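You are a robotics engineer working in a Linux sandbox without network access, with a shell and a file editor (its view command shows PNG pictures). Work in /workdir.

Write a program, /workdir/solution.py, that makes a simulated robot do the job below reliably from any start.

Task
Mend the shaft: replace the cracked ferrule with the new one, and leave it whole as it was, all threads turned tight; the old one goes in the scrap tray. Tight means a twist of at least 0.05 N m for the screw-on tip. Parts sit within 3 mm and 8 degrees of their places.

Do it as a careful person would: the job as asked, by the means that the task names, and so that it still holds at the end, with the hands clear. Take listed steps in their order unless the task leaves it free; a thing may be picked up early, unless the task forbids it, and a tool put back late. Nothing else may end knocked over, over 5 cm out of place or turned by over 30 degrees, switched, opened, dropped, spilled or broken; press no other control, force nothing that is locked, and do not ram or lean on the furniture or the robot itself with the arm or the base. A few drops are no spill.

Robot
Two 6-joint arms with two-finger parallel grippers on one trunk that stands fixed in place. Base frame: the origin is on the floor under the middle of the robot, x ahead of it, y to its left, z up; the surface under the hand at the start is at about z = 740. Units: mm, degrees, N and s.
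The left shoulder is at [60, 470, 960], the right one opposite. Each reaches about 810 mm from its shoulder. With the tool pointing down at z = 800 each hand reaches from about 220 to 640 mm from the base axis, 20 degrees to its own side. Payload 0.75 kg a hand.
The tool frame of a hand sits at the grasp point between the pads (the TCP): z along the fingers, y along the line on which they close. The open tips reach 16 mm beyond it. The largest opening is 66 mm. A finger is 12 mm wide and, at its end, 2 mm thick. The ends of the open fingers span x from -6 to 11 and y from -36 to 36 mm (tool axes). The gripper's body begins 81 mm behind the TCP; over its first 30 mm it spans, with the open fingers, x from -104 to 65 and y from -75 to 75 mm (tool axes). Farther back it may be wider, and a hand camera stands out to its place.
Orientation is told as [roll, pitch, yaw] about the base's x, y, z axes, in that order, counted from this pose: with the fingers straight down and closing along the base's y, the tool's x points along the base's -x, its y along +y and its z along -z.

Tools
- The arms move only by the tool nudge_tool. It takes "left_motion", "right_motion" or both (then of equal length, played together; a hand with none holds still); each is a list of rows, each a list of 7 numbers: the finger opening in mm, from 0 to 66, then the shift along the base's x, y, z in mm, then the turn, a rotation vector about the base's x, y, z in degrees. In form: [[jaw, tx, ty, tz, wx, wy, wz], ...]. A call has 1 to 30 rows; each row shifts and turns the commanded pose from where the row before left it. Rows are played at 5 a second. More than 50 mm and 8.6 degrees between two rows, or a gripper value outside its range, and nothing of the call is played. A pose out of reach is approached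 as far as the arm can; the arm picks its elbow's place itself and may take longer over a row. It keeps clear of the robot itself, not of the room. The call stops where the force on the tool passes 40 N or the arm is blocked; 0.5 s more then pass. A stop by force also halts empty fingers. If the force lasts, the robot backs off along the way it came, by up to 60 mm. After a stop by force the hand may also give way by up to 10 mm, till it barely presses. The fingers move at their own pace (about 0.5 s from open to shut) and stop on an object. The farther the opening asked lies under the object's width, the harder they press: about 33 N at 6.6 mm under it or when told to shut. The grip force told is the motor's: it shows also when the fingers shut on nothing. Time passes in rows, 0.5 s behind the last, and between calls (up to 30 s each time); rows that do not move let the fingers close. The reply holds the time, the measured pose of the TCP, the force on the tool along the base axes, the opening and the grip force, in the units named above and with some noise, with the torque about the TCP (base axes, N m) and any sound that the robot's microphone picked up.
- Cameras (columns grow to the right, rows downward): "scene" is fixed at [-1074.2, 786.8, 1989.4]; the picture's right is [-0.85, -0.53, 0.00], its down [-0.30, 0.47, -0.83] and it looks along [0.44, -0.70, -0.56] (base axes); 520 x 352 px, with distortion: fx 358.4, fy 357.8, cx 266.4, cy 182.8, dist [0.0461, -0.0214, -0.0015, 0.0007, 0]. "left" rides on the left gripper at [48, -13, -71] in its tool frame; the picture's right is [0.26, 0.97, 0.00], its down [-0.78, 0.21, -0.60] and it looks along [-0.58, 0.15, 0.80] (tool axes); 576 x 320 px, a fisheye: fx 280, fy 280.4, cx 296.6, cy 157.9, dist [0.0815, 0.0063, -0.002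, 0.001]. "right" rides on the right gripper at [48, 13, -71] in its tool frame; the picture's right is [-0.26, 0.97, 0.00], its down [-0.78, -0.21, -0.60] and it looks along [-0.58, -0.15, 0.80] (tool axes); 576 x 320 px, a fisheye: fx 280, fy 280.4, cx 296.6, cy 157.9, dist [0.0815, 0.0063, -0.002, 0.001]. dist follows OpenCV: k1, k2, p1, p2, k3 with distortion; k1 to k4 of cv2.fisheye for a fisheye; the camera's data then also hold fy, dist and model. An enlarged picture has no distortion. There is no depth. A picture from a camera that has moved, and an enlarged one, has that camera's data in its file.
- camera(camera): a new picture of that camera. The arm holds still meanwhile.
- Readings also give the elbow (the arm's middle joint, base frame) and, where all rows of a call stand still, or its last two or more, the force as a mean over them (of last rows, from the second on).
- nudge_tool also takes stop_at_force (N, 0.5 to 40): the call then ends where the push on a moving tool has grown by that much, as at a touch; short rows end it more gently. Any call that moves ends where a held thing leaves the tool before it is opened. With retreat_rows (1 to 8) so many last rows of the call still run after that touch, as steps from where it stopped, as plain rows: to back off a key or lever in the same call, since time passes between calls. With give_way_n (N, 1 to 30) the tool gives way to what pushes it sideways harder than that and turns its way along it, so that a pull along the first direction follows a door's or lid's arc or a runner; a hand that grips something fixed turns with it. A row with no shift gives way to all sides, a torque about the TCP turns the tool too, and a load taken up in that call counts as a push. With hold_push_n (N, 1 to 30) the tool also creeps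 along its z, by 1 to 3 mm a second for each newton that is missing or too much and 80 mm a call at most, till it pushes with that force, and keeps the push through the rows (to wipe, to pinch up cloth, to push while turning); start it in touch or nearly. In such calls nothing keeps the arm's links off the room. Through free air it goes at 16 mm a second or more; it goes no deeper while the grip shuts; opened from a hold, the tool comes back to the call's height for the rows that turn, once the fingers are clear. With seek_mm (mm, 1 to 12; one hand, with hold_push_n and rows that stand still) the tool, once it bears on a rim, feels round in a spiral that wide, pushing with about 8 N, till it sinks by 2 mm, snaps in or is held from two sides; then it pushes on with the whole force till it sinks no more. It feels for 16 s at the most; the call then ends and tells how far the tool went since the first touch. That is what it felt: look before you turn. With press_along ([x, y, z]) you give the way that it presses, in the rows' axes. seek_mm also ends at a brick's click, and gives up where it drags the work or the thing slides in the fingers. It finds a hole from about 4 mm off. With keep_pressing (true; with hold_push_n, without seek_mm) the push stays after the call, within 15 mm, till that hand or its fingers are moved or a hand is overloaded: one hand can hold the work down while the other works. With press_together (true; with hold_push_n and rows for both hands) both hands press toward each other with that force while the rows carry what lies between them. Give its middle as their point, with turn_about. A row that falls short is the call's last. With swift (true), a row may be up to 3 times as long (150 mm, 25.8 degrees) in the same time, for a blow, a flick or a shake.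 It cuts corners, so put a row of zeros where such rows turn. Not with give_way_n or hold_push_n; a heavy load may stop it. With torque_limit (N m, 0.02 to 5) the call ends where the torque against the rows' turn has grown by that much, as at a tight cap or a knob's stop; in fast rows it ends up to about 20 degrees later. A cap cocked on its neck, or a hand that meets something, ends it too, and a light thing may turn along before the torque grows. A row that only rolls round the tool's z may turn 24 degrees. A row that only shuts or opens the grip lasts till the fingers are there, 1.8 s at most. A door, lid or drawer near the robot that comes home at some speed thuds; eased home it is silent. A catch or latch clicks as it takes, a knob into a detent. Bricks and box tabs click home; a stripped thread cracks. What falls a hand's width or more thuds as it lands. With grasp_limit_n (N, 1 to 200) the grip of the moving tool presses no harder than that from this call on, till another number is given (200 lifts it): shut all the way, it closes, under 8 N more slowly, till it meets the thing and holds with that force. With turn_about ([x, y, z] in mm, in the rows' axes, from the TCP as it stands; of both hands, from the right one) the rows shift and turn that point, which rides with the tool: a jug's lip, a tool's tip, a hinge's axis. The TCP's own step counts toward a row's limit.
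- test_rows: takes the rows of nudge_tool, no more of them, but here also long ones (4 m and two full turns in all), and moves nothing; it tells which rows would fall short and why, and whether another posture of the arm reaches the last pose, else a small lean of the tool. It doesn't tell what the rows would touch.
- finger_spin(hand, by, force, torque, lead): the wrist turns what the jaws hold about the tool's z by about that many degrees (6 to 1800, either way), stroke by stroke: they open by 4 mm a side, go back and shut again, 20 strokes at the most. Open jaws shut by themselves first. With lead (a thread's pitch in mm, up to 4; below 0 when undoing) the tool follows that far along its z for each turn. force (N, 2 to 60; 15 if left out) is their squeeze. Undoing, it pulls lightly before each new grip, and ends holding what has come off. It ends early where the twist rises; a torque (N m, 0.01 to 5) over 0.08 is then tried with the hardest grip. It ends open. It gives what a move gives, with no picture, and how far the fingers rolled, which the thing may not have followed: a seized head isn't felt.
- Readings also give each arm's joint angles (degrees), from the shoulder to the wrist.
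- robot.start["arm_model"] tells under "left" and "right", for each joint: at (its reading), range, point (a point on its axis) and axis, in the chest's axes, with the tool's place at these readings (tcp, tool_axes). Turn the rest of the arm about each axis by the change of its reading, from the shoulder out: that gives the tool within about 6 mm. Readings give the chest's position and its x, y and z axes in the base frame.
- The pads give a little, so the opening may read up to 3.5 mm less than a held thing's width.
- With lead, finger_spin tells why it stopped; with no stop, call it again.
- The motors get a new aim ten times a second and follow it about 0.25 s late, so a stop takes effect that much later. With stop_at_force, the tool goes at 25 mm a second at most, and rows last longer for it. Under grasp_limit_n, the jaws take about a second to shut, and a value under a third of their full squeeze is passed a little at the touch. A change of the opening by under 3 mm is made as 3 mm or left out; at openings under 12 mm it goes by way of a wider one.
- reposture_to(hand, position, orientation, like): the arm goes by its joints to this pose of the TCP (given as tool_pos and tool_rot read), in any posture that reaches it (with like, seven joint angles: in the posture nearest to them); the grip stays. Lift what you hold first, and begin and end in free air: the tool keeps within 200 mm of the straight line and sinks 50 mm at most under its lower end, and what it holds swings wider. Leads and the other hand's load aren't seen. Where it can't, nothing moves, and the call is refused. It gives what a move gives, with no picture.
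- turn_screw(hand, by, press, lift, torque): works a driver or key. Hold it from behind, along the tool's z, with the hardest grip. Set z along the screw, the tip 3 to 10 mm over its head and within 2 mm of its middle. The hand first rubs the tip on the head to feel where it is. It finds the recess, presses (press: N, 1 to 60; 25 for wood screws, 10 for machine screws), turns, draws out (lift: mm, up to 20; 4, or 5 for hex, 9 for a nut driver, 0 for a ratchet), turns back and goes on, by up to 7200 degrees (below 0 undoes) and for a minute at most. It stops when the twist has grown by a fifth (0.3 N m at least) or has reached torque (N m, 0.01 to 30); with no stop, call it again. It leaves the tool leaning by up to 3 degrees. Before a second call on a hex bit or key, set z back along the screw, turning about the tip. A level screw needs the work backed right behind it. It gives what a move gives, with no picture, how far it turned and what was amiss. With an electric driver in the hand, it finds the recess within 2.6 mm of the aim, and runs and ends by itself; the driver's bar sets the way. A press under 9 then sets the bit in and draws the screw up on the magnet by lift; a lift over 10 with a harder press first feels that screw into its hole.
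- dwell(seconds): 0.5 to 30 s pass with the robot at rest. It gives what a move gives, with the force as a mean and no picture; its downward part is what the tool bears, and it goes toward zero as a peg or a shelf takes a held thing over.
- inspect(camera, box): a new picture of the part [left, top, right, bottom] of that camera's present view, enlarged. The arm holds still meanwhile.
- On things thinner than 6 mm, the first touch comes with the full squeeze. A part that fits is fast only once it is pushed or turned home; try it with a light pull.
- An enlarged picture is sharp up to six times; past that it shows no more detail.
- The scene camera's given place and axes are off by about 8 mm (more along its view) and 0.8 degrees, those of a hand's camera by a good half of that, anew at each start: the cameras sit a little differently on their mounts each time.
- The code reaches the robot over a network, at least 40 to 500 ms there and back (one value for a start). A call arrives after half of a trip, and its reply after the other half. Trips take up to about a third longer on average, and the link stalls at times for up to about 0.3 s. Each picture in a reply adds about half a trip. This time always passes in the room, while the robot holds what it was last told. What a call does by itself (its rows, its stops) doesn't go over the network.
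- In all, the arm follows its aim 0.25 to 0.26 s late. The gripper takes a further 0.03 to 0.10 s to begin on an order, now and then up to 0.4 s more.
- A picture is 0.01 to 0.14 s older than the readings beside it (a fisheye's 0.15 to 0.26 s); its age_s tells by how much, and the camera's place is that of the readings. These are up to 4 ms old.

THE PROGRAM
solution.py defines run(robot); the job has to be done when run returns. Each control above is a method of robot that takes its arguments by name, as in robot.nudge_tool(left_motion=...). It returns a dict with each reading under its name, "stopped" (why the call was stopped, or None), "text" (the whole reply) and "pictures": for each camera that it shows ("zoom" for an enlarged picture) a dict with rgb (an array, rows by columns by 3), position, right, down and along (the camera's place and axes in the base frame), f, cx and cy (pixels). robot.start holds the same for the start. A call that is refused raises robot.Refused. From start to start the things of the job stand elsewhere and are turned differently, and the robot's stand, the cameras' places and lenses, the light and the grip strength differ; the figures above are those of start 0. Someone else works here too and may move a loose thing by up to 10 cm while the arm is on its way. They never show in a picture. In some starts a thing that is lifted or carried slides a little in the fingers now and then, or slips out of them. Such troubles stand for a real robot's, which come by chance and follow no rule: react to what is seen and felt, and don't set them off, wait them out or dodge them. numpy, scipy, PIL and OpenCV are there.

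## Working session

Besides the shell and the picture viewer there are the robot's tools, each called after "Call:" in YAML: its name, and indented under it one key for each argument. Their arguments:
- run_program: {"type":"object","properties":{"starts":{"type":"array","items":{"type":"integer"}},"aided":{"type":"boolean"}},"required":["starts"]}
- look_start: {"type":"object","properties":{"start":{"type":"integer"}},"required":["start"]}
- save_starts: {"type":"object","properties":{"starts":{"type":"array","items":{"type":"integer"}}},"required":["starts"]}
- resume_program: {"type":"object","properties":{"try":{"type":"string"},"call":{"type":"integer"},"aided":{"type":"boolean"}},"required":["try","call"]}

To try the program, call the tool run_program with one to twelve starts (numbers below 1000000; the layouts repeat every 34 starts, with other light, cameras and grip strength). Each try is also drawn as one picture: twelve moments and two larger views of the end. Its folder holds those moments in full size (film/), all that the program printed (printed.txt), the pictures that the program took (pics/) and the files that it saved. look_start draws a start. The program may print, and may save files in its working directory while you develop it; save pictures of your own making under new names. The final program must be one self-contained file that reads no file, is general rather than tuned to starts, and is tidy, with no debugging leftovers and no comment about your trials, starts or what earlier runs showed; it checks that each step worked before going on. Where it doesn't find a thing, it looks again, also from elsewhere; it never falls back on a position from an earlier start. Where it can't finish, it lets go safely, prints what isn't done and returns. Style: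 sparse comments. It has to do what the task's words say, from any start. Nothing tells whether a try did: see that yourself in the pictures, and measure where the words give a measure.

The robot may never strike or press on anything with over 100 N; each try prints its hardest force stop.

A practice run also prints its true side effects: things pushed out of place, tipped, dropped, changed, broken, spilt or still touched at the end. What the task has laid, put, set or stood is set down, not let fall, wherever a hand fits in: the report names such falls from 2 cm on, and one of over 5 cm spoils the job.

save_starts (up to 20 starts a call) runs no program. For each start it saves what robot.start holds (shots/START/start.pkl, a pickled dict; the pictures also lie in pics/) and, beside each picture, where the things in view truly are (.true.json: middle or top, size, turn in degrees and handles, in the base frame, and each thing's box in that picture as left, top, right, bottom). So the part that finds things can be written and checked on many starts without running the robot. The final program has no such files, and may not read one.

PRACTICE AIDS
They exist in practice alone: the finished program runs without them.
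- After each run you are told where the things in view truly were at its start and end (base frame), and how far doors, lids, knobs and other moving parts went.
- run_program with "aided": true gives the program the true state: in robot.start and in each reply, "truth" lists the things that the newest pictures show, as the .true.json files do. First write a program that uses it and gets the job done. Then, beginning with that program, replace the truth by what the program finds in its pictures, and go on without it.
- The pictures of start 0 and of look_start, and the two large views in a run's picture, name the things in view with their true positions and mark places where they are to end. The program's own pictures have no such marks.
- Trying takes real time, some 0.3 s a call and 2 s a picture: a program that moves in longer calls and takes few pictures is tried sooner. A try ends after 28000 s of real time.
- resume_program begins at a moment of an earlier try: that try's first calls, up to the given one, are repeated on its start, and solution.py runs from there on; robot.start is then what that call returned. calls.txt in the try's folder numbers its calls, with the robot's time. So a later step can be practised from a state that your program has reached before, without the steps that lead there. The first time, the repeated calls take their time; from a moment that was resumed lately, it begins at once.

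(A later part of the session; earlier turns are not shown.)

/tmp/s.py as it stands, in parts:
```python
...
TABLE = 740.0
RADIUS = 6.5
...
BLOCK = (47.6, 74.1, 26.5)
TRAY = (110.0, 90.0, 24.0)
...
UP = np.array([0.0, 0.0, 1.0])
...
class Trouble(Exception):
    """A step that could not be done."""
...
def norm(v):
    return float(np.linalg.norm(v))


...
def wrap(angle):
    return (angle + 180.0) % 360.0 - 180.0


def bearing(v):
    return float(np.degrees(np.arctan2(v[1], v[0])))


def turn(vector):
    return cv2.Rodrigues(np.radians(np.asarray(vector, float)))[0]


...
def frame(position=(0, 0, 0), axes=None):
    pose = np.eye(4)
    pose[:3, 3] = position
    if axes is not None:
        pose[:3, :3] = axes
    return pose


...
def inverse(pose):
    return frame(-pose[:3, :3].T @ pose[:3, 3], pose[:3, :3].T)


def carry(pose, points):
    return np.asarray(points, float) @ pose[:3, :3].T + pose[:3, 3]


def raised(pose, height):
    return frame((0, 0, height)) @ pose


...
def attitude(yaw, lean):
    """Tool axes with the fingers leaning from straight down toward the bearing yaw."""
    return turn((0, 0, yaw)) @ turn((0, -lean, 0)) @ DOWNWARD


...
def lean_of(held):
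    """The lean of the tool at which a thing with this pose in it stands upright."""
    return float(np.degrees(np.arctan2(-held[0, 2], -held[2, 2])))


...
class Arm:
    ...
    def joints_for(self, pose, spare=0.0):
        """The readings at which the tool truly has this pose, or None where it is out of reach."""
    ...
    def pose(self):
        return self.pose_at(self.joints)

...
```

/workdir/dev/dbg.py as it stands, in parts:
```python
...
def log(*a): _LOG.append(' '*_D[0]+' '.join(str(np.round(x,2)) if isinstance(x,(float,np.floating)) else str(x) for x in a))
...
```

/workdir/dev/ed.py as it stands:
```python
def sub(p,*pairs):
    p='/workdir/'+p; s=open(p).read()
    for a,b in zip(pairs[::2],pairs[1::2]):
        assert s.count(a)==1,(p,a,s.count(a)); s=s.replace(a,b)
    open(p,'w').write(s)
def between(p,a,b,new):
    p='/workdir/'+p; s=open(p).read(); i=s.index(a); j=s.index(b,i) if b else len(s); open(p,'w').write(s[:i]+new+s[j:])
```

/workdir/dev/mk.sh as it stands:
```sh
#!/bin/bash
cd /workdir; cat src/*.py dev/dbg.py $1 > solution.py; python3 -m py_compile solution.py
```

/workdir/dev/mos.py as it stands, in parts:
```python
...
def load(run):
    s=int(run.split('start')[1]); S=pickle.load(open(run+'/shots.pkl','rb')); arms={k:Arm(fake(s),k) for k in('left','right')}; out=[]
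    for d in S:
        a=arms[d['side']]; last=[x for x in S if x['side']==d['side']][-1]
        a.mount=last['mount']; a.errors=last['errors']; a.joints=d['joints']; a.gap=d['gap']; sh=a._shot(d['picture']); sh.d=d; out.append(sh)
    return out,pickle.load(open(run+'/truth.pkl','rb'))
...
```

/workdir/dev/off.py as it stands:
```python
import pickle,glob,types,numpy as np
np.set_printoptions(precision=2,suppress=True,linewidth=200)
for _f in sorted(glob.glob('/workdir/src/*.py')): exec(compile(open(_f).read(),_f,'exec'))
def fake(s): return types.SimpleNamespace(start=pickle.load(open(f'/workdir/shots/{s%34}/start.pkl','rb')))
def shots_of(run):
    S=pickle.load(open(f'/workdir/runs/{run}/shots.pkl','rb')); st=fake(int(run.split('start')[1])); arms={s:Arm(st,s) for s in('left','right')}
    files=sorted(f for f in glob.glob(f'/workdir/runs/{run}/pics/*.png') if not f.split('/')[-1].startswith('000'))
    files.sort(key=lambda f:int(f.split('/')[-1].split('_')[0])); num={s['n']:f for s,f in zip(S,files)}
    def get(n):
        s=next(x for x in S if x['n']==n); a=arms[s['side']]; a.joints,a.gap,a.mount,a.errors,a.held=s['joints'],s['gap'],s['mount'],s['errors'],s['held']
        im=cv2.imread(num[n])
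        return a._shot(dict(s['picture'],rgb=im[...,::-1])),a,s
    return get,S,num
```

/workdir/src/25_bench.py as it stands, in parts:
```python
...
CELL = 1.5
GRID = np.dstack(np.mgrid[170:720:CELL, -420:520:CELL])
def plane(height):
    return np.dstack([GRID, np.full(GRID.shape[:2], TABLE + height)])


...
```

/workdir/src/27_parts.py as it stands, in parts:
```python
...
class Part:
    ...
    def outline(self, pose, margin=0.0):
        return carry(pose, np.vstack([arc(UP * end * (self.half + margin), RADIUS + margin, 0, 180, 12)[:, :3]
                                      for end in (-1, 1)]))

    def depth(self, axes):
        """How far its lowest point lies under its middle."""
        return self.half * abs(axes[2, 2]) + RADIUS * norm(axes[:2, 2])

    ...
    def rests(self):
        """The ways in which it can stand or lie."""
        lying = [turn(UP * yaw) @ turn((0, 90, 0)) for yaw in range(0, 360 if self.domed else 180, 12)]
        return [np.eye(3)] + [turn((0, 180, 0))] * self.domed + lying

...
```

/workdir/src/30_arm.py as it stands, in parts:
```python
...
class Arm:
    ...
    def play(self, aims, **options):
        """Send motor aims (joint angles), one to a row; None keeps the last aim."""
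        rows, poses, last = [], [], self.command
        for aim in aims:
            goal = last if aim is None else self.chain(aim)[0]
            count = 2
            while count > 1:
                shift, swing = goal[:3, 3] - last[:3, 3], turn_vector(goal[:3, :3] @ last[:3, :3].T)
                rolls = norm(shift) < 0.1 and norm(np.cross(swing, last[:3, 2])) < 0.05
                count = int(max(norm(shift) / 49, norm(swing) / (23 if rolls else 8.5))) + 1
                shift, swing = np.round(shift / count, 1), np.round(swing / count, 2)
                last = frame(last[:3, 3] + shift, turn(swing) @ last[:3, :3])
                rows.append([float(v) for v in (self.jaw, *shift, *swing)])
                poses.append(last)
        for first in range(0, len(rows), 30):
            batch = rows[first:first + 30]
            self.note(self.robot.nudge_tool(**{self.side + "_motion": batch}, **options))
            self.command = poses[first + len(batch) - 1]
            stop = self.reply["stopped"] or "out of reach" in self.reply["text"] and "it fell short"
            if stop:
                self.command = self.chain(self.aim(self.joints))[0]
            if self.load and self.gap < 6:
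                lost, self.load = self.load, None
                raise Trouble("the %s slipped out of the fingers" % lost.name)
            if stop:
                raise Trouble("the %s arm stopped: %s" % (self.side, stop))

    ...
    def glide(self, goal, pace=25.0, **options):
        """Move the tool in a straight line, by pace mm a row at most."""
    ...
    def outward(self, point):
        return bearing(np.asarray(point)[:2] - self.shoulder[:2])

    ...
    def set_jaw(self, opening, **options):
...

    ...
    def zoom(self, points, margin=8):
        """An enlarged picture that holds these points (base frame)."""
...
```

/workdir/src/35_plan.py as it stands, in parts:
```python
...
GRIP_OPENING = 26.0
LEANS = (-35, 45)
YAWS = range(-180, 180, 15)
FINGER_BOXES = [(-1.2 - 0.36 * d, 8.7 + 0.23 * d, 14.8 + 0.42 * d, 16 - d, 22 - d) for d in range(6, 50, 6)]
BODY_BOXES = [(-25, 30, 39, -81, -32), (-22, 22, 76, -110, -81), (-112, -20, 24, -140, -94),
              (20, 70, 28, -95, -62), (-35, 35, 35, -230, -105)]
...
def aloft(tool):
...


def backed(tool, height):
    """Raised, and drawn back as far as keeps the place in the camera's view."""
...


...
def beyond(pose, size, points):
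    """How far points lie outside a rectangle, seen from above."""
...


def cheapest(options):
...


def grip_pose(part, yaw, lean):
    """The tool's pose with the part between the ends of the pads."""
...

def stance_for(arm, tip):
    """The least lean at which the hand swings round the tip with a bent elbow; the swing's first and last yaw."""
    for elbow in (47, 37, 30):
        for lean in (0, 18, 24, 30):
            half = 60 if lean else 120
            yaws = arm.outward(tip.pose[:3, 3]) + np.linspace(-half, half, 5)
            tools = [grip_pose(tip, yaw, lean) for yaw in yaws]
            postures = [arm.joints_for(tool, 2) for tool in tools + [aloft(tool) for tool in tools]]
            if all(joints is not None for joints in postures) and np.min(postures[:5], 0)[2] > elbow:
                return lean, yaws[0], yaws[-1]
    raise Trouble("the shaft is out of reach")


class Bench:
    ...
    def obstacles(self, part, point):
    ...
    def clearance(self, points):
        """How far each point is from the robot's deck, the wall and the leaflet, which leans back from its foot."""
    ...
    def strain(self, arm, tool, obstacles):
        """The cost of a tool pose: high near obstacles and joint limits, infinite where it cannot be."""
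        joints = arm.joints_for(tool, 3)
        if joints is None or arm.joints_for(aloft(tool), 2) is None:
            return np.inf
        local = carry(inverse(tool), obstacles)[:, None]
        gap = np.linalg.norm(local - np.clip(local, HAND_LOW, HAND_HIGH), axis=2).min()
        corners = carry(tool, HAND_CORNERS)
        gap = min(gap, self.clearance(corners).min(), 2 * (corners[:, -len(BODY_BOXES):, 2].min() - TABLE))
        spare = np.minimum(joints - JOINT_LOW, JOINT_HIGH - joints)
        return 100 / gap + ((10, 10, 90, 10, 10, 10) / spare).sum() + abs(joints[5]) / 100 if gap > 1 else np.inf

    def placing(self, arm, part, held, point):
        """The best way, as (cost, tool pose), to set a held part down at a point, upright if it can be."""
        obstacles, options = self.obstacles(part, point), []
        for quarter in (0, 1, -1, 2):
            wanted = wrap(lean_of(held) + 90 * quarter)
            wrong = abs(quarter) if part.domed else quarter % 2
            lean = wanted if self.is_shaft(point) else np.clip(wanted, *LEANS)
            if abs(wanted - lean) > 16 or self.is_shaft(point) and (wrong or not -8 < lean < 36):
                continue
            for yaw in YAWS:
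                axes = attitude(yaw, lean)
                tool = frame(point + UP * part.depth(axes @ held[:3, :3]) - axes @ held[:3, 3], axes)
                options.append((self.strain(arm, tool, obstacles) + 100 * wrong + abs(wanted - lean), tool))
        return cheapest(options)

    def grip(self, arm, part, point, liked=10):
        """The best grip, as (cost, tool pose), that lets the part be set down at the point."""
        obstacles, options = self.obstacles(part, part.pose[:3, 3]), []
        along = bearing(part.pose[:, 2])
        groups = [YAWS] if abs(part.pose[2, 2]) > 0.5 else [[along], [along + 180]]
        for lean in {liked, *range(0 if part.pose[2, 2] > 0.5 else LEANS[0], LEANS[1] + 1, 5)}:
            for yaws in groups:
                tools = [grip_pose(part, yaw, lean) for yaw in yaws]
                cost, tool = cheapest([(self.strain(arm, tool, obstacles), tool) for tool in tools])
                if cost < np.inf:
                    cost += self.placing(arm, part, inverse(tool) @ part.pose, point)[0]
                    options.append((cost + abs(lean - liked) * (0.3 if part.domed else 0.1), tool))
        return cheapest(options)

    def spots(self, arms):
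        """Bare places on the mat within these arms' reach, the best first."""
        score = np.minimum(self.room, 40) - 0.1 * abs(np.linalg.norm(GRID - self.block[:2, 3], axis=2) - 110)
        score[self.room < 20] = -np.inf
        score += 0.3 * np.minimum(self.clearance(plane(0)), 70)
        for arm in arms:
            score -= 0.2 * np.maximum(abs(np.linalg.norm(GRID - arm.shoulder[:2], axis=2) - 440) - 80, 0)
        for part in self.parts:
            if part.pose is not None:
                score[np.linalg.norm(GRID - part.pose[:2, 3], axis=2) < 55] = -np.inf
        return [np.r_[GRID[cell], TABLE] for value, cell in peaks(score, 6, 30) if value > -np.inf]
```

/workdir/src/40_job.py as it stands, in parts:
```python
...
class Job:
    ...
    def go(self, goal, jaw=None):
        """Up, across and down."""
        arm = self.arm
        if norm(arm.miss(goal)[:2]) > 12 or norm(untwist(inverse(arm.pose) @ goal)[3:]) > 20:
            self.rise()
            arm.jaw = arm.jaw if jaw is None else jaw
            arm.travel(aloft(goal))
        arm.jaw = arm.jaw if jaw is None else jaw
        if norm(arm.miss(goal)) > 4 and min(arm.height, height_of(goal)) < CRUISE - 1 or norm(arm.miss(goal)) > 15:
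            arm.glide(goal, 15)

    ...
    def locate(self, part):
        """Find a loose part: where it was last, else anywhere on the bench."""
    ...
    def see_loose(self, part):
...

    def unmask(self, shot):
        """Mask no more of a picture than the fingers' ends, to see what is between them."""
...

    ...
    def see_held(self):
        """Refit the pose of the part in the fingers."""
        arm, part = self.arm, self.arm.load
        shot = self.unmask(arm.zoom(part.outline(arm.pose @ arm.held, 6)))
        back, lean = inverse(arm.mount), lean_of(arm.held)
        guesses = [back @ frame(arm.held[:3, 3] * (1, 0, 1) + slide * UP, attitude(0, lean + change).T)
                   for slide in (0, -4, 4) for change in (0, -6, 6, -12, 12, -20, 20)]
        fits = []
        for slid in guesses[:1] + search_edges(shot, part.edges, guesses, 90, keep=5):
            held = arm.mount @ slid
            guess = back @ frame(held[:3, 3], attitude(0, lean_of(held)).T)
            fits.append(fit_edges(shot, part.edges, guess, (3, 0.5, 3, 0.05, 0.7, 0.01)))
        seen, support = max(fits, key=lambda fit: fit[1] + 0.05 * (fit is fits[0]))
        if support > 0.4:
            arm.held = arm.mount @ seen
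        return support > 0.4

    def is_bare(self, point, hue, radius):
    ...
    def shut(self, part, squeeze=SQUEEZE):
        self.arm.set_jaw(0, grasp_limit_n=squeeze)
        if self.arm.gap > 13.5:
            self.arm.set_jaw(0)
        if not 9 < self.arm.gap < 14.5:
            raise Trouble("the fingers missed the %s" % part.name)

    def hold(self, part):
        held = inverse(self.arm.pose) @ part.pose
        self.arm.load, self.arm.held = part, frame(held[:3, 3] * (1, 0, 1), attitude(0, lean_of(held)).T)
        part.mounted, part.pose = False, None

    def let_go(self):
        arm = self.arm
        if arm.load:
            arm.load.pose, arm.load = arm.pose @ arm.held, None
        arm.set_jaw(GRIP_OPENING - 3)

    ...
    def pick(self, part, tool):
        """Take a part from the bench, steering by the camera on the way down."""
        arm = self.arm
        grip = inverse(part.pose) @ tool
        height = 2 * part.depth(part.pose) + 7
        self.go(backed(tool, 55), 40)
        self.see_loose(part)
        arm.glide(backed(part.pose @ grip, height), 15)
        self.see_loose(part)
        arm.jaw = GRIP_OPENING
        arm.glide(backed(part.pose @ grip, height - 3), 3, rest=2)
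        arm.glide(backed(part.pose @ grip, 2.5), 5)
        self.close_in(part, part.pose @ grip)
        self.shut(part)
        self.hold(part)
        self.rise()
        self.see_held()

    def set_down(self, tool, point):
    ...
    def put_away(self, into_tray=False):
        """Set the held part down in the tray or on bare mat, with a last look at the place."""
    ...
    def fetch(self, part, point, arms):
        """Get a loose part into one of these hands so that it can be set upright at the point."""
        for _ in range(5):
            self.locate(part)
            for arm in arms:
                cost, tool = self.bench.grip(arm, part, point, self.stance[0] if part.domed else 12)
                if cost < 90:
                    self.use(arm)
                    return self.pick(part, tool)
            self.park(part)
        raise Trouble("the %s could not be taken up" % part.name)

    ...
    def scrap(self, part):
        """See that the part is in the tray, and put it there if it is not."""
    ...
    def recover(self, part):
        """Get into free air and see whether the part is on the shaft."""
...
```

```bash
cd /workdir && for r in $(grep -l "slipped out" runs/0[12]*/log.txt runs/03[01]*/log.txt); do if ! grep -q DROP $r; then echo $r; grep -B5 -m1 "slipped out" $r | sed 's/  */ /g' | cut -c1-260; fi; done
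```

```text
runs/026_start6/log.txt
 #158 270s l [-106.84 14.33 156.17] y-45 l9.0 F [ 1.72 -2.62 -0.67] M [0.05, 0.06, 0.01] g 12.0 17.4 
 > is_bare [320. 136.5 740. ] (-0.04, -0.03) 18
 < is_bare False
 > set_down [320.57 135.88 757.81] [320. 136.5 740. ]
 #160 273s l [-105.32 14.07 33.44] y-45 l9.4 F [-0.2 -0.2 0.9] M [0.07, 0.05, 0.03] g 0.0 3.8 stopped in row 10 (left hand): the held thing left the tool; the commanded pose is now the measured one
 TROUBLE the collar slipped out of the fingers
runs/028_start6/log.txt
 #100 174s l [ 34.5 122.47 154.4 ] y-31 l3.7 F [ 3.3 -2.14 -0.24] M [0.02, 0.02, 0.03] g 12.4 16.3 
 < is_bare True
 > set_down [480.47 215.95 758.62] [480.5 216. 740. ]
 #102 177s l [ 50.59 96.64 155.16] y-75 l1.2 F [-2.76 1.96 -0.17] M [-0.01, 0.01, 0.0] g 12.2 16.4 
 #103 180s l [52.27 95.38 41.86] y-75 l1.3 F [ 0. -0.9 0.6] M [0.04, 0.06, -0.04] g 0.0 1.4 stopped in row 9 (left hand): the held thing left the tool; the commanded pose is now the measured one
 TROUBLE the tip slipped out of the fingers
runs/031_start18/log.txt
 #130 218s r [ -21.51 -154.15 156.25] y41 l3.9 F [ 2.8 2.74 -0.01] M [-0.06, 0.04, 0.0] g 12.0 19.9 
 < is_bare True
 > set_down [ 409.77 -165.22 758.3 ] [ 410. -166.5 740. ]
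 #132 221s r [ -15.18 -125.17 155.25] y105 l10.5 F [-2.64 -1.63 -0.32] M [0.02, -0.1, 0.01] g 12.0 18.8 
 #133 224s r [ -13.39 -124.95 30.24] y105 l10.8 F [0.4 0.8 0.7] M [-0.04, 0.05, 0.07] g 0.0 11.6 stopped in row 10 (right hand): the held thing left the tool; the commanded pose is now the measured one
 TROUBLE the collar slipped out of the fingers
runs/031_start24/log.txt
 #246 426s l [47.22 95.04 5.01] y-75 l11.7 F [-1.9 0.7 1. ] M [0.02, 0.03, -0.05] g 25.7 0.1 
 #247 428s l [47.94 93.61 4.83] y-75 l12.0 F [ 0.3 0.2 -0.1] M [0.0, 0.09, 0.0] g 25.7 0.0 
 #248 429s l [47.1 93.56 4.15] y-75 l12.1 F [ 0.11 -0.58 0.52] M [0.0, 0.0, -0.03] g 12.0 19.2 
 HOLD [ 4.16 0. 15.24] 12.09
 #249 432s l [ 46.79 91.99 143.69] y-75 l12.3 F [-0.5 0.1 -1.2] M [-0.04, -0.03, 0.02] g 0.0 5.2 heard: thud | stopped in row 9 (left hand): the held thing left the tool; the commanded pose is now the measured one
 TROUBLE the collar slipped out of the fingers
```

```bash
cd /workdir && cp -r src keep/src033 && cat > dev/cover.py <<'EOF'
import sys,json,time; sys.path.insert(0,'/workdir/dev')
from off import *
import off
def things(s):
    T={}
    for c in('scene','left','right'):
        for t in json.load(open(f'/workdir/shots/{s}/pics/000_{c}.true.json'))['things']: T[t['name']]=t
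    return T
def setup(s):
    T=things(s); r=fake(s); r.Refused=KeyError; j=Job(r); b=j.bench
    k=[n for n in('cracked ferrule','brass collar','screw-on tip') if n in T]
    if not k or 'scrap tray' not in T or 'ferrule leaflet' not in T: return None
    b.block=frame((*T[k[0]]['centre'][:2],TABLE))
    t=T['scrap tray']; b.tray=frame((*t['centre'][:2],TABLE),turn(UP*t['yaw']))
    t=T['ferrule leaflet']; A=turn(UP*(t['yaw']+90)); b.leaflet=(frame(np.r_[t['centre'][:2],TABLE]-A[:,0]*96.5,A),215)
    bare=(beyond(b.block,BLOCK,plane(0))>0)&(beyond(b.tray,TRAY,plane(0))>0)&(b.clearance(plane(0))>0)&(GRID[...,0]>b.block[0,3]-170)&(abs(GRID[...,1]-b.block[1,3])<300)
    j.board=None
    if 'tip parts board' in T:
        t=T['tip parts board']; j.board=frame((*t['centre'][:2],TABLE),turn(UP*t['yaw'])); bare&=beyond(j.board,(140,130),plane(0))>0
    b.room=cv2.distanceTransform(np.pad(bare.astype(np.uint8),1),cv2.DIST_L2,5)[1:-1,1:-1]*CELL
    j.arms.sort(key=lambda arm: norm(arm.shoulder-b.block[:3,3])-15*arm.sign); j.worker=j.arms[0]
    return j
def cases(n,seed=0):
    rng=np.random.default_rng(seed); J={s:setup(s) for s in range(34)}; S=[s for s in J if J[s]]
    while n:
        s=int(rng.choice(S)); j=J[s]; b=j.bench
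        for p in j.parts: p.pose=None
        p=j.parts[rng.choice([1,2,2,3,3])]; R=p.rests()
        axes=R[0] if rng.random()<{10:.1,4:.7,6:.4}[p.half] else turn(UP*rng.uniform(0,360))@turn((0,90,0))
        xy=b.block[:2,3]+rng.normal(0,75,2); pt=np.r_[xy,TABLE]; z=0
        p.pose=frame(pt+UP*p.depth(axes),axes); o=p.outline(p.pose)
        if b.clearance(o*(1,1,0)+UP*TABLE).min()<-6 or xy[0]<230: continue
        if beyond(b.block,BLOCK,pt)<0:
            if norm(xy-b.block[:2,3])<18: continue
            z=25
        elif beyond(b.block,BLOCK,o).min()<0: continue
        elif beyond(b.tray,TRAY,o).max()<-3: z=4
        elif beyond(b.tray,TRAY,o).min()<0: continue
        elif j.board is not None and beyond(j.board,(140,130),pt)<0: z=9
        p.pose=raised(p.pose,z); n-=1
        yield s,j,p
def where(j,p):
    b=j.bench; o=p.outline(p.pose)
    return 'blk%4.0f tray%4.0f leaf%4.0f'%(beyond(b.block,BLOCK,o).min(),abs(beyond(b.tray,TRAY,o)).min(),b.clearance(o*(1,1,0)+UP*TABLE).min()+6)
if __name__=='__main__':
    bad=0; N=int(sys.argv[1]); t=time.time()
    for s,j,p in cases(N):
        ok=False
        for arm in j.arms:
            sp=j.bench.spots({arm,j.worker})[:1]
            if j.bench.grip(arm,p,sp[0])[0]<np.inf: ok=True; break
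        if not ok: bad+=1; print(s,p.name,p.pose[:3,3],p.pose[:2,3]-j.bench.block[:2,3],'stand' if p.pose[2,2]>.5 else round(bearing(p.pose[:,2])),where(j,p))
    print(bad,'of',N,time.time()-t)
EOF
timeout 570 python3 dev/cover.py 150
```

```text
25 tip [ 387.18 -168.72  746.  ] [-40.82 -23.72] stand blk  11 tray   3 leaf  92
0 tip [435.05 -50.76 746.5 ] [  7.05 -55.76] -138 blk  10 tray  52 leaf  77
29 new ferrule [454.65   5.96 746.5 ] [ 26.65 -49.04] -171 blk   7 tray  58 leaf 118
27 tip [564.26 -72.4  746.5 ] [  86.26 -177.4 ] 133 blk 132 tray  38 leaf   4
0 tip [459.78  32.84 746.  ] [31.78 27.84] stand blk   1 tray 126 leaf  53
2 new ferrule [405.82   0.99 746.5 ] [27.82 45.99] -68 blk   2 tray 151 leaf  73
3 tip [412.98 -27.77 771.5 ] [-15.02 -32.77] 60 blk  -9 tray  20 leaf 169
6 collar [470.44 104.46 746.5 ] [42.44 -0.54] -84 blk  12 tray  90 leaf  81
3 tip [392.58 -70.36 746.5 ] [-35.42 -75.36] -177 blk  32 tray   0 leaf 191
15 tip [461.88 -73.09 746.5 ] [ 33.88 -28.09] -49 blk   1 tray  99 leaf  87
23 tip [382.15 -64.09 771.5 ] [ 4.15 30.91] -148 blk -15 tray  99 leaf 135
9 collar [ 356.25 -164.    746.5 ] [-21.75 -69.  ] 31 blk  24 tray  15 leaf 104
5 tip [476.31  37.76 746.5 ] [ 48.31 -17.24] 80 blk  17 tray 138 leaf  88
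25 collar [ 346.38 -255.94  748.  ] [ -81.62 -110.94] stand blk  67 tray   6 leaf 125
18 tip [ 391.46 -118.13  750.5 ] [-36.54 -73.13] -111 blk  28 tray   5 leaf 149
3 new ferrule [487.62 -31.03 746.5 ] [ 59.62 -36.03] 31 blk  24 tray  91 leaf 107
18 tip [461.3  -72.03 746.  ] [ 33.3  -27.03] stand blk   3 tray  53 leaf  89
5 new ferrule [504.15  43.92 746.5 ] [ 76.15 -11.08] -167 blk  41 tray 164 leaf  63
6 tip [417.42 130.7  771.5 ] [-10.58  25.7 ] -61 blk -16 tray  79 leaf 127
28 collar [433.82   3.29 746.5 ] [  5.82 -51.71] 165 blk   7 tray  30 leaf 138
25 new ferrule [ 485.22 -129.05  746.5 ] [57.22 15.95] -119 blk  23 tray  88 leaf   9
29 tip [378.06  35.62 746.5 ] [-49.94 -19.38] 99 blk  19 tray  56 leaf 182
27 collar [454.01 150.61 746.5 ] [-23.99  45.61] -143 blk   1 tray 148 leaf 104
15 new ferrule [536.75 -84.08 746.5 ] [108.75 -39.08] 137 blk  73 tray 163 leaf  28
33 collar [501.24 -71.65 746.5 ] [ 73.24 -26.65] 165 blk  44 tray  90 leaf  83
25 tip [ 450.11 -165.1   771.5 ] [ 22.11 -20.1 ] 48 blk -11 tray  62 leaf  39
15 collar [496.83 -11.95 746.5 ] [68.83 33.05] 150 blk  38 tray 155 leaf  49
15 new ferrule [ 566.8  -117.01  746.5 ] [138.8  -72.01] -66 blk 105 tray 181 leaf  12
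5 tip [376.18 -53.52 746.5 ] [ -51.82 -108.52] 104 blk  64 tray   9 leaf 187
32 new ferrule [513.08 -32.41 746.5 ] [85.08 12.59] 58 blk  50 tray 146 leaf   2
27 collar [485.64  49.79 746.5 ] [  7.64 -55.21] 158 blk  11 tray  50 leaf  73
2 collar [408.95 -66.92 744.  ] [ 30.95 -21.92] stand blk   1 tray  96 leaf  80
15 tip [488.28   6.92 746.5 ] [60.28 51.92] -162 blk  29 tray 155 leaf  53
33 of 150 29.464678049087524
```

```bash
cd /workdir && cat > dev/cover2.py <<'EOF'
import sys; sys.path.insert(0,'/workdir/dev')
from cover import *
import itertools,pickle
def boxes(opening,step):
    F=[(-1.2-0.36*d,8.7+0.23*d,opening/2+1.8+0.42*d,16-d,16+step-d) for d in range(step,50,step)]+BODY_BOXES
    L=np.array([(x,-y,z) for x,_,y,z,_ in F]); H=np.array([(x,y,z) for _,x,y,_,z in F])
    return L,H,np.array([np.where(p,L,H) for p in np.ndindex(2,2,2)])
BX={}
def feas(j,arm,tool,obs,opening,step,need_aloft):
    b=j.bench
    if arm.joints_for(tool,3) is None or arm.joints_for(aloft(tool) if need_aloft else raised(tool,55),2) is None: return False
    L,H,C=BX.get((opening,step)) or BX.setdefault((opening,step),boxes(opening,step))
    local=carry(inverse(tool),obs)[:,None]
    gap=np.linalg.norm(local-np.clip(local,L,H),axis=2).min(); c=carry(tool,C)
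    return min(gap,b.clearance(c).min(),2*(c[:,-5:,2].min()-TABLE))>1
def ok(j,p,o):
    obs=j.bench.obstacles(p,p.pose[:3,3]); stand=abs(p.pose[2,2])>.5; al=bearing(p.pose[:,2])
    if stand: Y=[(y,13) for y in np.arange(-180,180,7.5 if 'Y' in o else 15)]
    else: Y=[(al+q*90+m,2*p.half if q%2 else 13) for q in ((0,2,1,3) if 'A' in o else (0,2)) for m in ((0,-10,10,-20,20) if 'B' in o else (0,-10,10,-20,20,-30,30) if 'b' in o else (0,))]
    for arm in j.arms:
        for roll in ((0,-12,12) if 'E' in o else (0,)):
            for lean in range(-35,66 if 'D' in o else 46,5):
                for y,w in Y:
                    t=grip_pose(p,y,lean)@frame((0,0,14))@frame(axes=turn((roll,0,0)))@frame((0,0,-14))
                    for dx,dy in ([(0,0)]+[(2.5,0),(-2.5,0)]*('G' in o)+[(0,3),(0,-3)]*('H' in o)):
                        if feas(j,arm,t@frame((dx,dy,0)),obs,w+(8 if 'C' in o else 13),2 if 'S' in o else 6,'F' not in o): return True
    return False
if __name__=='__main__':
    opts=sys.argv[2:]; bad={o:0 for o in opts}; n=0
    for s,j,p in cases(int(sys.argv[1])):
        if ok(j,p,''): continue
        n+=1
        for o in opts:
            r=ok(j,p,o); bad[o]+=not r
        if not r: print(s,p.name,p.pose[:3,3],p.pose[:2,3]-j.bench.block[:2,3],'stand' if p.pose[2,2]>.5 else round(bearing(p.pose[:,2])),where(j,p))
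    print(n,bad)
EOF
timeout 575 python3 dev/cover2.py 300 A B b C S D E F G H AB ABS ABC ABCS ABCSY ABCSD ABCSE ABCSF ABCSG
```

```text
25 tip [ 387.18 -168.72  746.  ] [-40.82 -23.72] stand blk  11 tray   3 leaf  92
0 tip [459.78  32.84 746.  ] [31.78 27.84] stand blk   1 tray 126 leaf  53
18 tip [461.3  -72.03 746.  ] [ 33.3  -27.03] stand blk   3 tray  53 leaf  89
32 new ferrule [513.08 -32.41 746.5 ] [85.08 12.59] 58 blk  50 tray 146 leaf   2
27 new ferrule [527.41  62.88 746.5 ] [ 49.41 -42.12] 80 blk  17 tray  64 leaf  39
20 tip [469.29  70.69 746.5 ] [ 41.29 -34.31] 150 blk   9 tray  86 leaf  29
58 {'A': 33, 'B': 42, 'b': 37, 'C': 54, 'S': 52, 'D': 58, 'E': 35, 'F': 58, 'G': 49, 'H': 53, 'AB': 19, 'ABS': 12, 'ABC': 18, 'ABCS': 10, 'ABCSY': 9, 'ABCSD': 10, 'ABCSE': 6, 'ABCSF': 10, 'ABCSG': 6}
```

```bash
cd /workdir && cat dev/ed.py && cat > /tmp/e.py <<'EOF'
import sys; sys.path.insert(0,'/workdir/dev')
from ed import *
sub('src/35_plan.py',
"16 - d, 22 - d) for d in range(6, 50, 6)]","16 - d, 18 - d) for d in range(2, 50, 2)]",
"YAWS = range(-180, 180, 15)\n","YAWS = range(-180, 180, 15)\nMAKESHIFT = 100  # the cost of a grip or placing that is good only for moving a part elsewhere\n",
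'''def stance_for(arm, tip):''','''def gripped(tool, part):
    """The pose that the part takes in the tool as the fingers shut on its sides or on its ends."""
    held = inverse(tool) @ part.pose
    endwise = round(held[1, 2])
    return frame(held[:3, 3] * (1, 0, 1), turn((-90 * endwise, 0, 0)) if endwise else attitude(0, lean_of(held)).T)


def span_of(part, held):
    return 2 * (part.half if round(held[1, 2]) else RADIUS)


def stance_for(arm, tip):''',
'''            wrong = abs(quarter) if part.domed else quarter % 2
''','''            wrong = abs(round(held[1, 2])) or (abs(quarter) if part.domed else quarter % 2)
''',
'''                options.append((self.strain(arm, tool, obstacles) + 100 * wrong + abs(wanted - lean), tool))
''','''                cost = self.strain(arm, tool, obstacles) + MAKESHIFT * wrong + abs(wanted - lean)
                if wrong == 1:  # lying with its top toward the shoulder, it can be stood up next
                    cost += 0.4 * abs(wrap(bearing(-axes @ held[:3, 2]) - arm.outward(point)))
                options.append((cost, tool))
''',
'''        along = bearing(part.pose[:, 2])
        groups = [YAWS] if abs(part.pose[2, 2]) > 0.5 else [[along], [along + 180]]
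''','''        if abs(part.pose[2, 2]) > 0.5:
            groups = [dict.fromkeys(YAWS, 0)]
        else:
            groups = [{bearing(part.pose[:, 2]) + side + skew: skew and MAKESHIFT + abs(skew)
                       for skew in range(-20, 21, 10)} for side in range(0, 360, 90)]
''',
'''                tools = [grip_pose(part, yaw, lean) for yaw in yaws]
                cost, tool = cheapest([(self.strain(arm, tool, obstacles), tool) for tool in tools])
                if cost < np.inf:
                    cost += self.placing(arm, part, inverse(tool) @ part.pose, point)[0]
''','''                tools = [(extra, grip_pose(part, yaw, lean)) for yaw, extra in yaws.items()]
                cost, tool = cheapest([(extra + self.strain(arm, tool, obstacles), tool) for extra, tool in tools])
                if cost < np.inf:
                    cost += self.placing(arm, part, gripped(tool, part), point)[0]
''')
sub('src/30_arm.py',"self.gap < 6:","self.gap < 4:")
sub('src/40_job.py',
'''        self.arm.set_jaw(0, grasp_limit_n=squeeze)
        if self.arm.gap > 13.5:
            self.arm.set_jaw(0)
        if not 9 < self.arm.gap < 14.5:
''','''        arm = self.arm
        span = span_of(part, gripped(arm.pose, part))
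        arm.set_jaw(0, grasp_limit_n=squeeze)
        if arm.gap > span + 0.5:
            arm.set_jaw(0)
        if not span - 4 < arm.gap < span + 1.5:
''',
'''        held = inverse(self.arm.pose) @ part.pose
        self.arm.load, self.arm.held = part, frame(held[:3, 3] * (1, 0, 1), attitude(0, lean_of(held)).T)
''','''        self.arm.load, self.arm.held = part, gripped(self.arm.pose, part)
''',
"arm.set_jaw(GRIP_OPENING - 3)","arm.set_jaw(np.clip(arm.gap + 10, GRIP_OPENING - 3, GRIP_OPENING + 4))",
'''        self.see_loose(part)
        arm.glide(backed(part.pose @ grip, height), 15)
        self.see_loose(part)
        arm.jaw = GRIP_OPENING
''','''        self.see_loose(part)
        arm.jaw = max(GRIP_OPENING, span_of(part, inverse(grip)) + 10)
        arm.glide(backed(part.pose @ grip, height), 15)
        self.see_loose(part)
''',
'''        arm, part = self.arm, self.arm.load
        shot = self.unmask(arm.zoom(part.outline(arm.pose @ arm.held, 6)))
''','''        arm, part = self.arm, self.arm.load
        if round(arm.held[1, 2]):
            return
        shot = self.unmask(arm.zoom(part.outline(arm.pose @ arm.held, 6)))
''',
'''            arm.held = arm.mount @ seen
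        return support > 0.4
''','''            arm.held = arm.mount @ seen
''',
'''"""Refit the pose of the part in the fingers."""''','''"""Refit the pose of a part that is held by its sides."""''',
"if cost < 90:","if cost < (np.inf if part.cracked else 0.9 * MAKESHIFT):",
)
EOF
python3 /tmp/e.py && grep -n "see_held" src/40_job.py && timeout 500 python3 dev/cover.py 150
```

```text
def sub(p,*pairs):
    p='/workdir/'+p; s=open(p).read()
    for a,b in zip(pairs[::2],pairs[1::2]):
        assert s.count(a)==1,(p,a,s.count(a)); s=s.replace(a,b)
    open(p,'w').write(s)
def between(p,a,b,new):
    p='/workdir/'+p; s=open(p).read(); i=s.index(a); j=s.index(b,i) if b else len(s); open(p,'w').write(s[:i]+new+s[j:])
239:    def see_held(self):
318:        self.see_held()
323:        self.see_held()
396:        self.see_held()
412:                self.see_held()
25 tip [ 387.18 -168.72  746.  ] [-40.82 -23.72] stand blk  11 tray   3 leaf  92
27 tip [564.26 -72.4  746.5 ] [  86.26 -177.4 ] 133 blk 132 tray  38 leaf   4
0 tip [459.78  32.84 746.  ] [31.78 27.84] stand blk   1 tray 126 leaf  53
3 tip [392.58 -70.36 746.5 ] [-35.42 -75.36] -177 blk  32 tray   0 leaf 191
25 collar [ 346.38 -255.94  748.  ] [ -81.62 -110.94] stand blk  67 tray   6 leaf 125
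18 tip [ 391.46 -118.13  750.5 ] [-36.54 -73.13] -111 blk  28 tray   5 leaf 149
18 tip [461.3  -72.03 746.  ] [ 33.3  -27.03] stand blk   3 tray  53 leaf  89
32 new ferrule [513.08 -32.41 746.5 ] [85.08 12.59] 58 blk  50 tray 146 leaf   2
27 collar [485.64  49.79 746.5 ] [  7.64 -55.21] 158 blk  11 tray  50 leaf  73
9 of 150 52.163090467453
```

```bash
cd /workdir && cat > /tmp/e.py <<'EOF'
import sys; sys.path.insert(0,'/workdir/dev')
from ed import *
between('src/35_plan.py','    def grip(self, arm, part, point, liked=10):','    def spots(', '''    def grip(self, arm, part, point, liked=10):
        """The best grip, as (cost, tool pose), that lets the part be set down at the point."""
        obstacles, options = self.obstacles(part, part.pose[:3, 3]), []
        for lean in {liked, *range(LEANS[0], LEANS[1] + 1, 5)}:
            if abs(part.pose[2, 2]) > 0.5:
                groups = [[(yaw, MAKESHIFT * (lean < 0 < part.pose[2, 2])) for yaw in YAWS]]
            else:
                groups = [[(bearing(part.pose[:, 2]) + side + skew, skew and MAKESHIFT + abs(skew))
                           for skew in range(-20, 21, 10)] for side in range(0, 360, 90)]
            for group in groups:
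                tools = [(extra, grip_pose(part, yaw, lean)) for yaw, extra in group]
                cost, tool = cheapest([(extra + self.strain(arm, tool, obstacles), tool) for extra, tool in tools])
                if cost < cheapest(options)[0]:
                    cost += self.placing(arm, part, gripped(tool, part), point)[0]
                    options.append((cost + abs(lean - liked) * (0.3 if part.domed else 0.1), tool))
        return cheapest(options)

''')
sub('src/40_job.py',"span + 1.5","span + 2.5",
'''        self.go(backed(tool, 55), 40)
        self.see_loose(part)
        arm.jaw = max(GRIP_OPENING, span_of(part, inverse(grip)) + 10)
''','''        self.go(backed(tool, 55), max(GRIP_OPENING, span_of(part, inverse(grip)) + 10))
        self.see_loose(part)
''')
EOF
python3 /tmp/e.py && timeout 560 python3 dev/cover.py 400
```

```text
25 tip [ 387.18 -168.72  746.  ] [-40.82 -23.72] stand blk  11 tray   3 leaf  92
27 tip [564.26 -72.4  746.5 ] [  86.26 -177.4 ] 133 blk 132 tray  38 leaf   4
0 tip [459.78  32.84 746.  ] [31.78 27.84] stand blk   1 tray 126 leaf  53
3 tip [392.58 -70.36 746.5 ] [-35.42 -75.36] -177 blk  32 tray   0 leaf 191
25 collar [ 346.38 -255.94  748.  ] [ -81.62 -110.94] stand blk  67 tray   6 leaf 125
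18 tip [ 391.46 -118.13  750.5 ] [-36.54 -73.13] -111 blk  28 tray   5 leaf 149
18 tip [461.3  -72.03 746.  ] [ 33.3  -27.03] stand blk   3 tray  53 leaf  89
32 new ferrule [513.08 -32.41 746.5 ] [85.08 12.59] 58 blk  50 tray 146 leaf   2
27 collar [485.64  49.79 746.5 ] [  7.64 -55.21] 158 blk  11 tray  50 leaf  73
25 tip [ 477.37 -167.8   746.5 ] [ 49.37 -22.8 ] -38 blk  17 tray  89 leaf  17
8 tip [511.92 -87.91 746.  ] [83.92 57.09] stand blk  54 tray 109 leaf   2
27 new ferrule [527.41  62.88 746.5 ] [ 49.41 -42.12] 80 blk  17 tray  64 leaf  39
20 tip [469.29  70.69 746.5 ] [ 41.29 -34.31] 150 blk   9 tray  86 leaf  29
27 tip [458.68   2.46 746.  ] [ -19.32 -102.54] stand blk  59 tray   1 leaf  91
6 new ferrule [469.38  84.07 746.5 ] [ 41.38 -20.93] 157 blk   6 tray  81 leaf  75
0 collar [533.71 -73.27 744.  ] [105.71 -78.27] stand blk  75 tray 110 leaf   1
4 tip [374.92 -76.22 750.5 ] [ -3.08 -81.22] -9 blk  37 tray   3 leaf 111
17 of 400 130.2157018184662
```

```bash
cd /workdir && sed -i 's/ if gap > 1 else np.inf/ if gap > 0.2 else np.inf/' src/35_plan.py && awk 'length>120' src/*.py; timeout 560 python3 dev/cover.py 400
```

```text
25 tip [ 387.18 -168.72  746.  ] [-40.82 -23.72] stand blk  11 tray   3 leaf  92
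27 tip [564.26 -72.4  746.5 ] [  86.26 -177.4 ] 133 blk 132 tray  38 leaf   4
0 tip [459.78  32.84 746.  ] [31.78 27.84] stand blk   1 tray 126 leaf  53
3 tip [392.58 -70.36 746.5 ] [-35.42 -75.36] -177 blk  32 tray   0 leaf 191
25 collar [ 346.38 -255.94  748.  ] [ -81.62 -110.94] stand blk  67 tray   6 leaf 125
18 tip [461.3  -72.03 746.  ] [ 33.3  -27.03] stand blk   3 tray  53 leaf  89
32 new ferrule [513.08 -32.41 746.5 ] [85.08 12.59] 58 blk  50 tray 146 leaf   2
27 collar [485.64  49.79 746.5 ] [  7.64 -55.21] 158 blk  11 tray  50 leaf  73
25 tip [ 477.37 -167.8   746.5 ] [ 49.37 -22.8 ] -38 blk  17 tray  89 leaf  17
8 tip [511.92 -87.91 746.  ] [83.92 57.09] stand blk  54 tray 109 leaf   2
20 tip [469.29  70.69 746.5 ] [ 41.29 -34.31] 150 blk   9 tray  86 leaf  29
4 tip [374.92 -76.22 750.5 ] [ -3.08 -81.22] -9 blk  37 tray   3 leaf 111
12 of 400 131.6611828804016
```

```bash
cd /workdir && cat > /tmp/e.py <<'EOF'
import sys; sys.path.insert(0,'/workdir/dev')
from ed import *
sub('src/35_plan.py',"range(LEANS[0], LEANS[1] + 1, 5)}","range(0 if part.mounted else LEANS[0], LEANS[1] + 1, 5)}")
sub('src/40_job.py',"if cost < (np.inf if part.cracked else 0.9 * MAKESHIFT):","if cost < (1.9 if part.cracked else 0.9) * MAKESHIFT:",
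"so that it can be set upright at the point.","so that it can be set down at the point, upright unless it is scrap.")
EOF
python3 /tmp/e.py; awk 'length>120' src/*.py
cat > dev/exp11.py <<'EOF'

# ---- rescue grips on parts that were laid down on purpose
def _lay(j,part):
    b,arm=j.bench,j.worker
    j.locate(part)
    if abs(part.pose[2,2])<.5: return
    obs=b.obstacles(part,part.pose[:3,3])
    c,tool=cheapest([(b.strain(arm,t,obs),t) for t in [grip_pose(part,y,45) for y in YAWS]])
    j.pick(part,tool)
    pt=b.spots([arm])[0]; obs=b.obstacles(part,pt); O=[]
    for y in YAWS:
        A=attitude(y,lean_of(arm.held)-88); t=frame(pt+UP*part.depth(A@arm.held[:3,:3])-A@arm.held[:3,3],A); O.append((b.strain(arm,t,obs),t))
    if cheapest(O)[0]==np.inf: j.put_away(); raise Trouble('cannot lay')
    j.set_down(cheapest(O)[1],pt); j.locate(part)
_rng=np.random.default_rng()
_to=Job.scrap; _done=[]
def _scrap(j,old):
    _to(j,old)
    if _done: return
    _done.append(1); b,arm=j.bench,j.worker
    for part in (j.new,j.tip,j.collar):
        for side,skew in [(90,0),(90,20),(0,20)]:
            try:
                _lay(j,part); obs=b.obstacles(part,part.pose[:3,3]); want=_rng.uniform(-30,45); sk=skew*_rng.choice((-1,1))
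                c,tool=cheapest([(b.strain(arm,t,obs)+abs(l-want),t) for l in range(-35,46,5) for t in [grip_pose(part,bearing(part.pose[:,2])+side+sk+k,l) for k in (0,180)]])
                log('RESCUE',part.name,side,sk,lean_of(inverse(tool)),c)
                j.pick(part,tool); log('RESCUED gap',arm.gap); j.put_away()
            except Trouble: j.recover(None)
Job.scrap=_scrap
EOF
dev/mk.sh dev/exp11.py
```

```text
        """Get a loose part into one of these hands so that it can be set down at the point, upright unless it is scrap."""
```

Call:
run_program:
  starts: [1,11,23]
  aided: true

```text
start 1: the program ran to its end; ended at 2774 s after 1410 calls; force stops 0; side effects: fr collar is still touched; picture: runs/034_start1/film.png
truly, at the start (base frame, mm): new ferrule middle [336.0, 122.0, 759.0], turned -77.0 degrees; screw-on tip middle [428.0, 55.0, 854.0], turned -90.0 degrees; cracked ferrule middle [428.0, 55.0, 830.0], turned -90.0 degrees; scrap top [412.0, -65.0, 744.0], turned 5.0 degrees; scrap tray middle [412.0, -65.0, 752.0], turned 5.0 degrees; tip parts board middle [316.0, 186.0, 747.0], turned -64.0 degrees
truly, at the end (base frame, mm): new ferrule middle [428.0, 55.0, 830.0], turned -78.0 degrees; cracked ferrule middle [414.0, -69.0, 754.0], turned -107.0 degrees; scrap top [412.0, -65.0, 744.0], turned 5.0 degrees; green tip tin middle [388.0, 450.0, 749.0], turned -90.0 degrees; card box right front ear middle [311.0, 552.0, 741.0], turned to -0.0 degrees (shut 90.0, open 0.0); card box right side middle [402.0, 552.0, 741.0], turned to 0.0 degrees (shut 90.0, open 0.0); card box right back ear middle [489.0, 552.0, 741.0], turned to 0.0 degrees (shut 90.0, open 0.0); card box front wall middle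 [313.0, 660.0, 741.0], turned to -0.0 degrees (shut 90.0, open 0.0); card box wall top middle [288.0, 660.0, 741.0], turned to -0.0 degrees (shut 90.0, open 0.0); card box inner wall middle [264.0, 660.0, 741.0], turned to 0.0 degrees (shut 90.0, open 0.0); tip parts board middle [316.0, 186.0, 747.0], turned -64.0 degrees; card box middle [402.0, 660.0, 741.0], turned -90.0 degrees; card box back wall middle [490.0, 660.0, 741.0], turned to -0.0 degrees (shut 90.0, open 0.0); card box right lid wing middle [575.0, 562.0, 741.0], turned to 0.0 degrees (shut 90.0, open 0.0)
truly, parts that move: card box right front ear turns from 90 (shut) to 0 (open) degrees: -0 at the start, -0 to -0 on the way, -0 at the end; card box right side turns from 90 (shut) to 0 (open) degrees: 0 at the start, 0 to 0 on the way, 0 at the end; card box right back ear turns from 90 (shut) to 0 (open) degrees: 0 at the start, 0 to 0 on the way, 0 at the end; card box right lid wing turns from 90 (shut) to 0 (open) degrees: 0 at the start, 0 to 0 on the way, 0 at the end; card box back wall turns from 90 (shut) to 0 (open) degrees: -0 at the start, -0 to -0 on the way, -0 at the end; card box inner wall turns from 90 (shut) to 0 (open) degrees: 0 at the start, 0 to 0 on the way, 0 at the end; card box wall top turns from 90 (shut) to 0 (open) degrees: -0 at the start, -0 to -0 on the way, -0 at the end; card box front wall turns from 90 (shut) to 0 (open) degrees: -0 at the start, -0 to -0 on the way, -0 at the end
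#352 trouble: the fingers missed the tip
#398 trouble: the collar slipped out of the fingers
#537 trouble: the collar is no longer where it was
#546 trouble: the collar is no longer where it was
#721 trouble: the collar was not found
#859 trouble: the collar was not found
#996 trouble: the collar was not found
#1132 trouble: the collar was not found
#1270 trouble: the collar was not found
#1408 trouble: the collar was not found
Stopped: the collar was not found. Not done: fit the collar, screw the tip on tight, check the scrap tray.
calls 1410 sim 2773.6 cpu 126

start 11: the program ran to its end; ended at 1688 s after 1061 calls; force stops 0; side effects: none; picture: runs/034_start11/film.png
truly, at the start (base frame, mm): new ferrule middle [397.0, 203.0, 746.0], turned 90.0 degrees; brass collar middle [378.0, -45.0, 844.0], turned -90.0 degrees; screw-on tip middle [378.0, -45.0, 854.0], turned -90.0 degrees; cracked ferrule middle [378.0, -45.0, 830.0], turned -90.0 degrees; scrap top [362.0, -182.0, 744.0], turned 112.0 degrees; scrap tray middle [362.0, -182.0, 752.0], turned 112.0 degrees; tip parts board middle [376.0, 113.0, 747.0], turned -90.0 degrees; green tip tin middle [338.0, 350.0, 749.0], turned -90.0 degrees; ferrule leaflet middle [629.0, -39.0, 873.0], turned -88.0 degrees
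truly, at the end (base frame, mm): new ferrule middle [378.0, -45.0, 830.0], turned 74.0 degrees; brass collar middle [378.0, -45.0, 844.0], turned 164.0 degrees; screw-on tip middle [378.0, -45.0, 854.0], turned 164.0 degrees; cracked ferrule middle [362.0, -183.0, 754.0], turned -120.0 degrees; scrap top [362.0, -182.0, 744.0], turned 112.0 degrees; card box right front ear middle [261.0, 452.0, 741.0], turned to -0.0 degrees (shut 90.0, open 0.0); green tip tin middle [338.0, 350.0, 749.0], turned -90.0 degrees; card box right side middle [351.0, 452.0, 741.0], turned to 0.0 degrees (shut 90.0, open 0.0); card box front wall middle [263.0, 560.0, 741.0], turned to -0.0 degrees (shut 90.0, open 0.0); card box wall top middle [238.0, 560.0, 741.0], turned to -0.0 degrees (shut 90.0, open 0.0); card box inner wall middle [214.0, 560.0, 741.0], turned to 0.0 degrees (shut 90.0, open 0.0); card box middle [352.0, 560.0, 741.0], turned -90.0 degrees; scrap tray middle [362.0, -182.0, 752.0], turned 112.0 degrees; card box left front ear middle [261.0, 668.0, 741.0], turned to -0.0 degrees (shut 90.0, open 0.0); card box right lid wing middle [525.0, 462.0, 741.0], turned to 0.0 degrees (shut 90.0, open 0.0); card box left side middle [352.0, 668.0, 741.0], turned to 0.0 degrees (shut 90.0, open 0.0)
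truly, parts that move: card box right side turns from 90 (shut) to 0 (open) degrees: 0 at the start, 0 to 0 on the way, 0 at the end; card box right front ear turns from 90 (shut) to 0 (open) degrees: -0 at the start, -0 to -0 on the way, -0 at the end; card box right back ear turns from 90 (shut) to 0 (open) degrees: 0 at the start, 0 to 0 on the way, 0 at the end; card box front wall turns from 90 (shut) to 0 (open) degrees: -0 at the start, -0 to -0 on the way, -0 at the end; card box wall top turns from 90 (shut) to 0 (open) degrees: -0 at the start, -0 to -0 on the way, -0 at the end; card box inner wall turns from 90 (shut) to 0 (open) degrees: 0 at the start, 0 to 0 on the way, 0 at the end; card box back wall turns from 90 (shut) to 0 (open) degrees: -0 at the start, -0 to -0 on the way, -0 at the end; card box right lid wing turns from 90 (shut) to 0 (open) degrees: 0 at the start, 0 to 0 on the way, 0 at the end
#180 trouble: a place is out of the right arm's reach
#183 trouble: a place is out of the right arm's reach
#186 trouble: a place is out of the right arm's reach
#281 trouble: the tip slipped out of the fingers
#417 trouble: a place is out of the left arm's reach
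#521 trouble: a place is out of the left arm's reach
#626 trouble: a place is out of the left arm's reach
The shaft is mended and the cracked ferrule is in the scrap tray.
calls 1061 sim 1687.6 cpu 81

start 23: the program ran to its end; ended at 2352 s after 1500 calls; force stops 0; side effects: none; picture: runs/034_start23/film.png
truly, at the start (base frame, mm): new ferrule middle [326.0, -56.0, 750.0], turned -94.0 degrees; brass collar middle [378.0, -95.0, 844.0], turned -90.0 degrees; screw-on tip middle [378.0, -95.0, 854.0], turned -90.0 degrees; cracked ferrule middle [378.0, -95.0, 830.0], turned -90.0 degrees; scrap top [356.0, -256.0, 744.0], turned -64.0 degrees; tip parts board middle [362.0, 86.0, 747.0], turned -74.0 degrees; scrap tray middle [356.0, -256.0, 752.0], turned -64.0 degrees; green tip tin middle [338.0, 300.0, 749.0], turned -90.0 degrees; tip press leaflet middle [698.0, -603.0, 1253.0], turned -90.0 degrees; ferrule leaflet middle [658.0, -36.0, 873.0], turned -71.0 degrees
truly, at the end (base frame, mm): new ferrule middle [378.0, -95.0, 830.0], turned 113.0 degrees; brass collar middle [378.0, -95.0, 844.0], turned -23.0 degrees; screw-on tip middle [273.0, -131.0, 747.0], turned -30.0 degrees; cracked ferrule middle [357.0, -257.0, 754.0], turned -105.0 degrees; scrap top [356.0, -256.0, 744.0], turned -64.0 degrees; green tip tin middle [338.0, 300.0, 749.0], turned -90.0 degrees; scrap tray middle [356.0, -256.0, 752.0], turned -64.0 degrees
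truly, parts that move: card box right side turns from 90 (shut) to 0 (open) degrees: 0 at the start, 0 to 0 on the way, 0 at the end; card box right front ear turns from 90 (shut) to 0 (open) degrees: -0 at the start, -0 to -0 on the way, -0 at the end; card box front wall turns from 90 (shut) to 0 (open) degrees: -0 at the start, -0 to -0 on the way, -0 at the end; card box wall top turns from 90 (shut) to 0 (open) degrees: -0 at the start, -0 to -0 on the way, -0 at the end; card box right back ear turns from 90 (shut) to 0 (open) degrees: 0 at the start, 0 to 0 on the way, 0 at the end; card box right lid wing turns from 90 (shut) to 0 (open) degrees: 0 at the start, 0 to 0 on the way, 0 at the end; card box inner wall turns from 90 (shut) to 0 (open) degrees: 0 at the start, 0 to 0 on the way, 0 at the end; card box back wall turns from 90 (shut) to 0 (open) degrees: -0 at the start, -0 to -0 on the way, -0 at the end
#310 trouble: cannot lay
#781 trouble: the tip could not be taken up
#925 trouble: the tip could not be taken up
#1070 trouble: the tip could not be taken up
#1211 trouble: the tip could not be taken up
#1355 trouble: the tip could not be taken up
#1497 trouble: the tip could not be taken up
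Stopped: the tip could not be taken up. Not done: screw the tip on tight, check the scrap tray.
calls 1500 sim 2352.0 cpu 115
```

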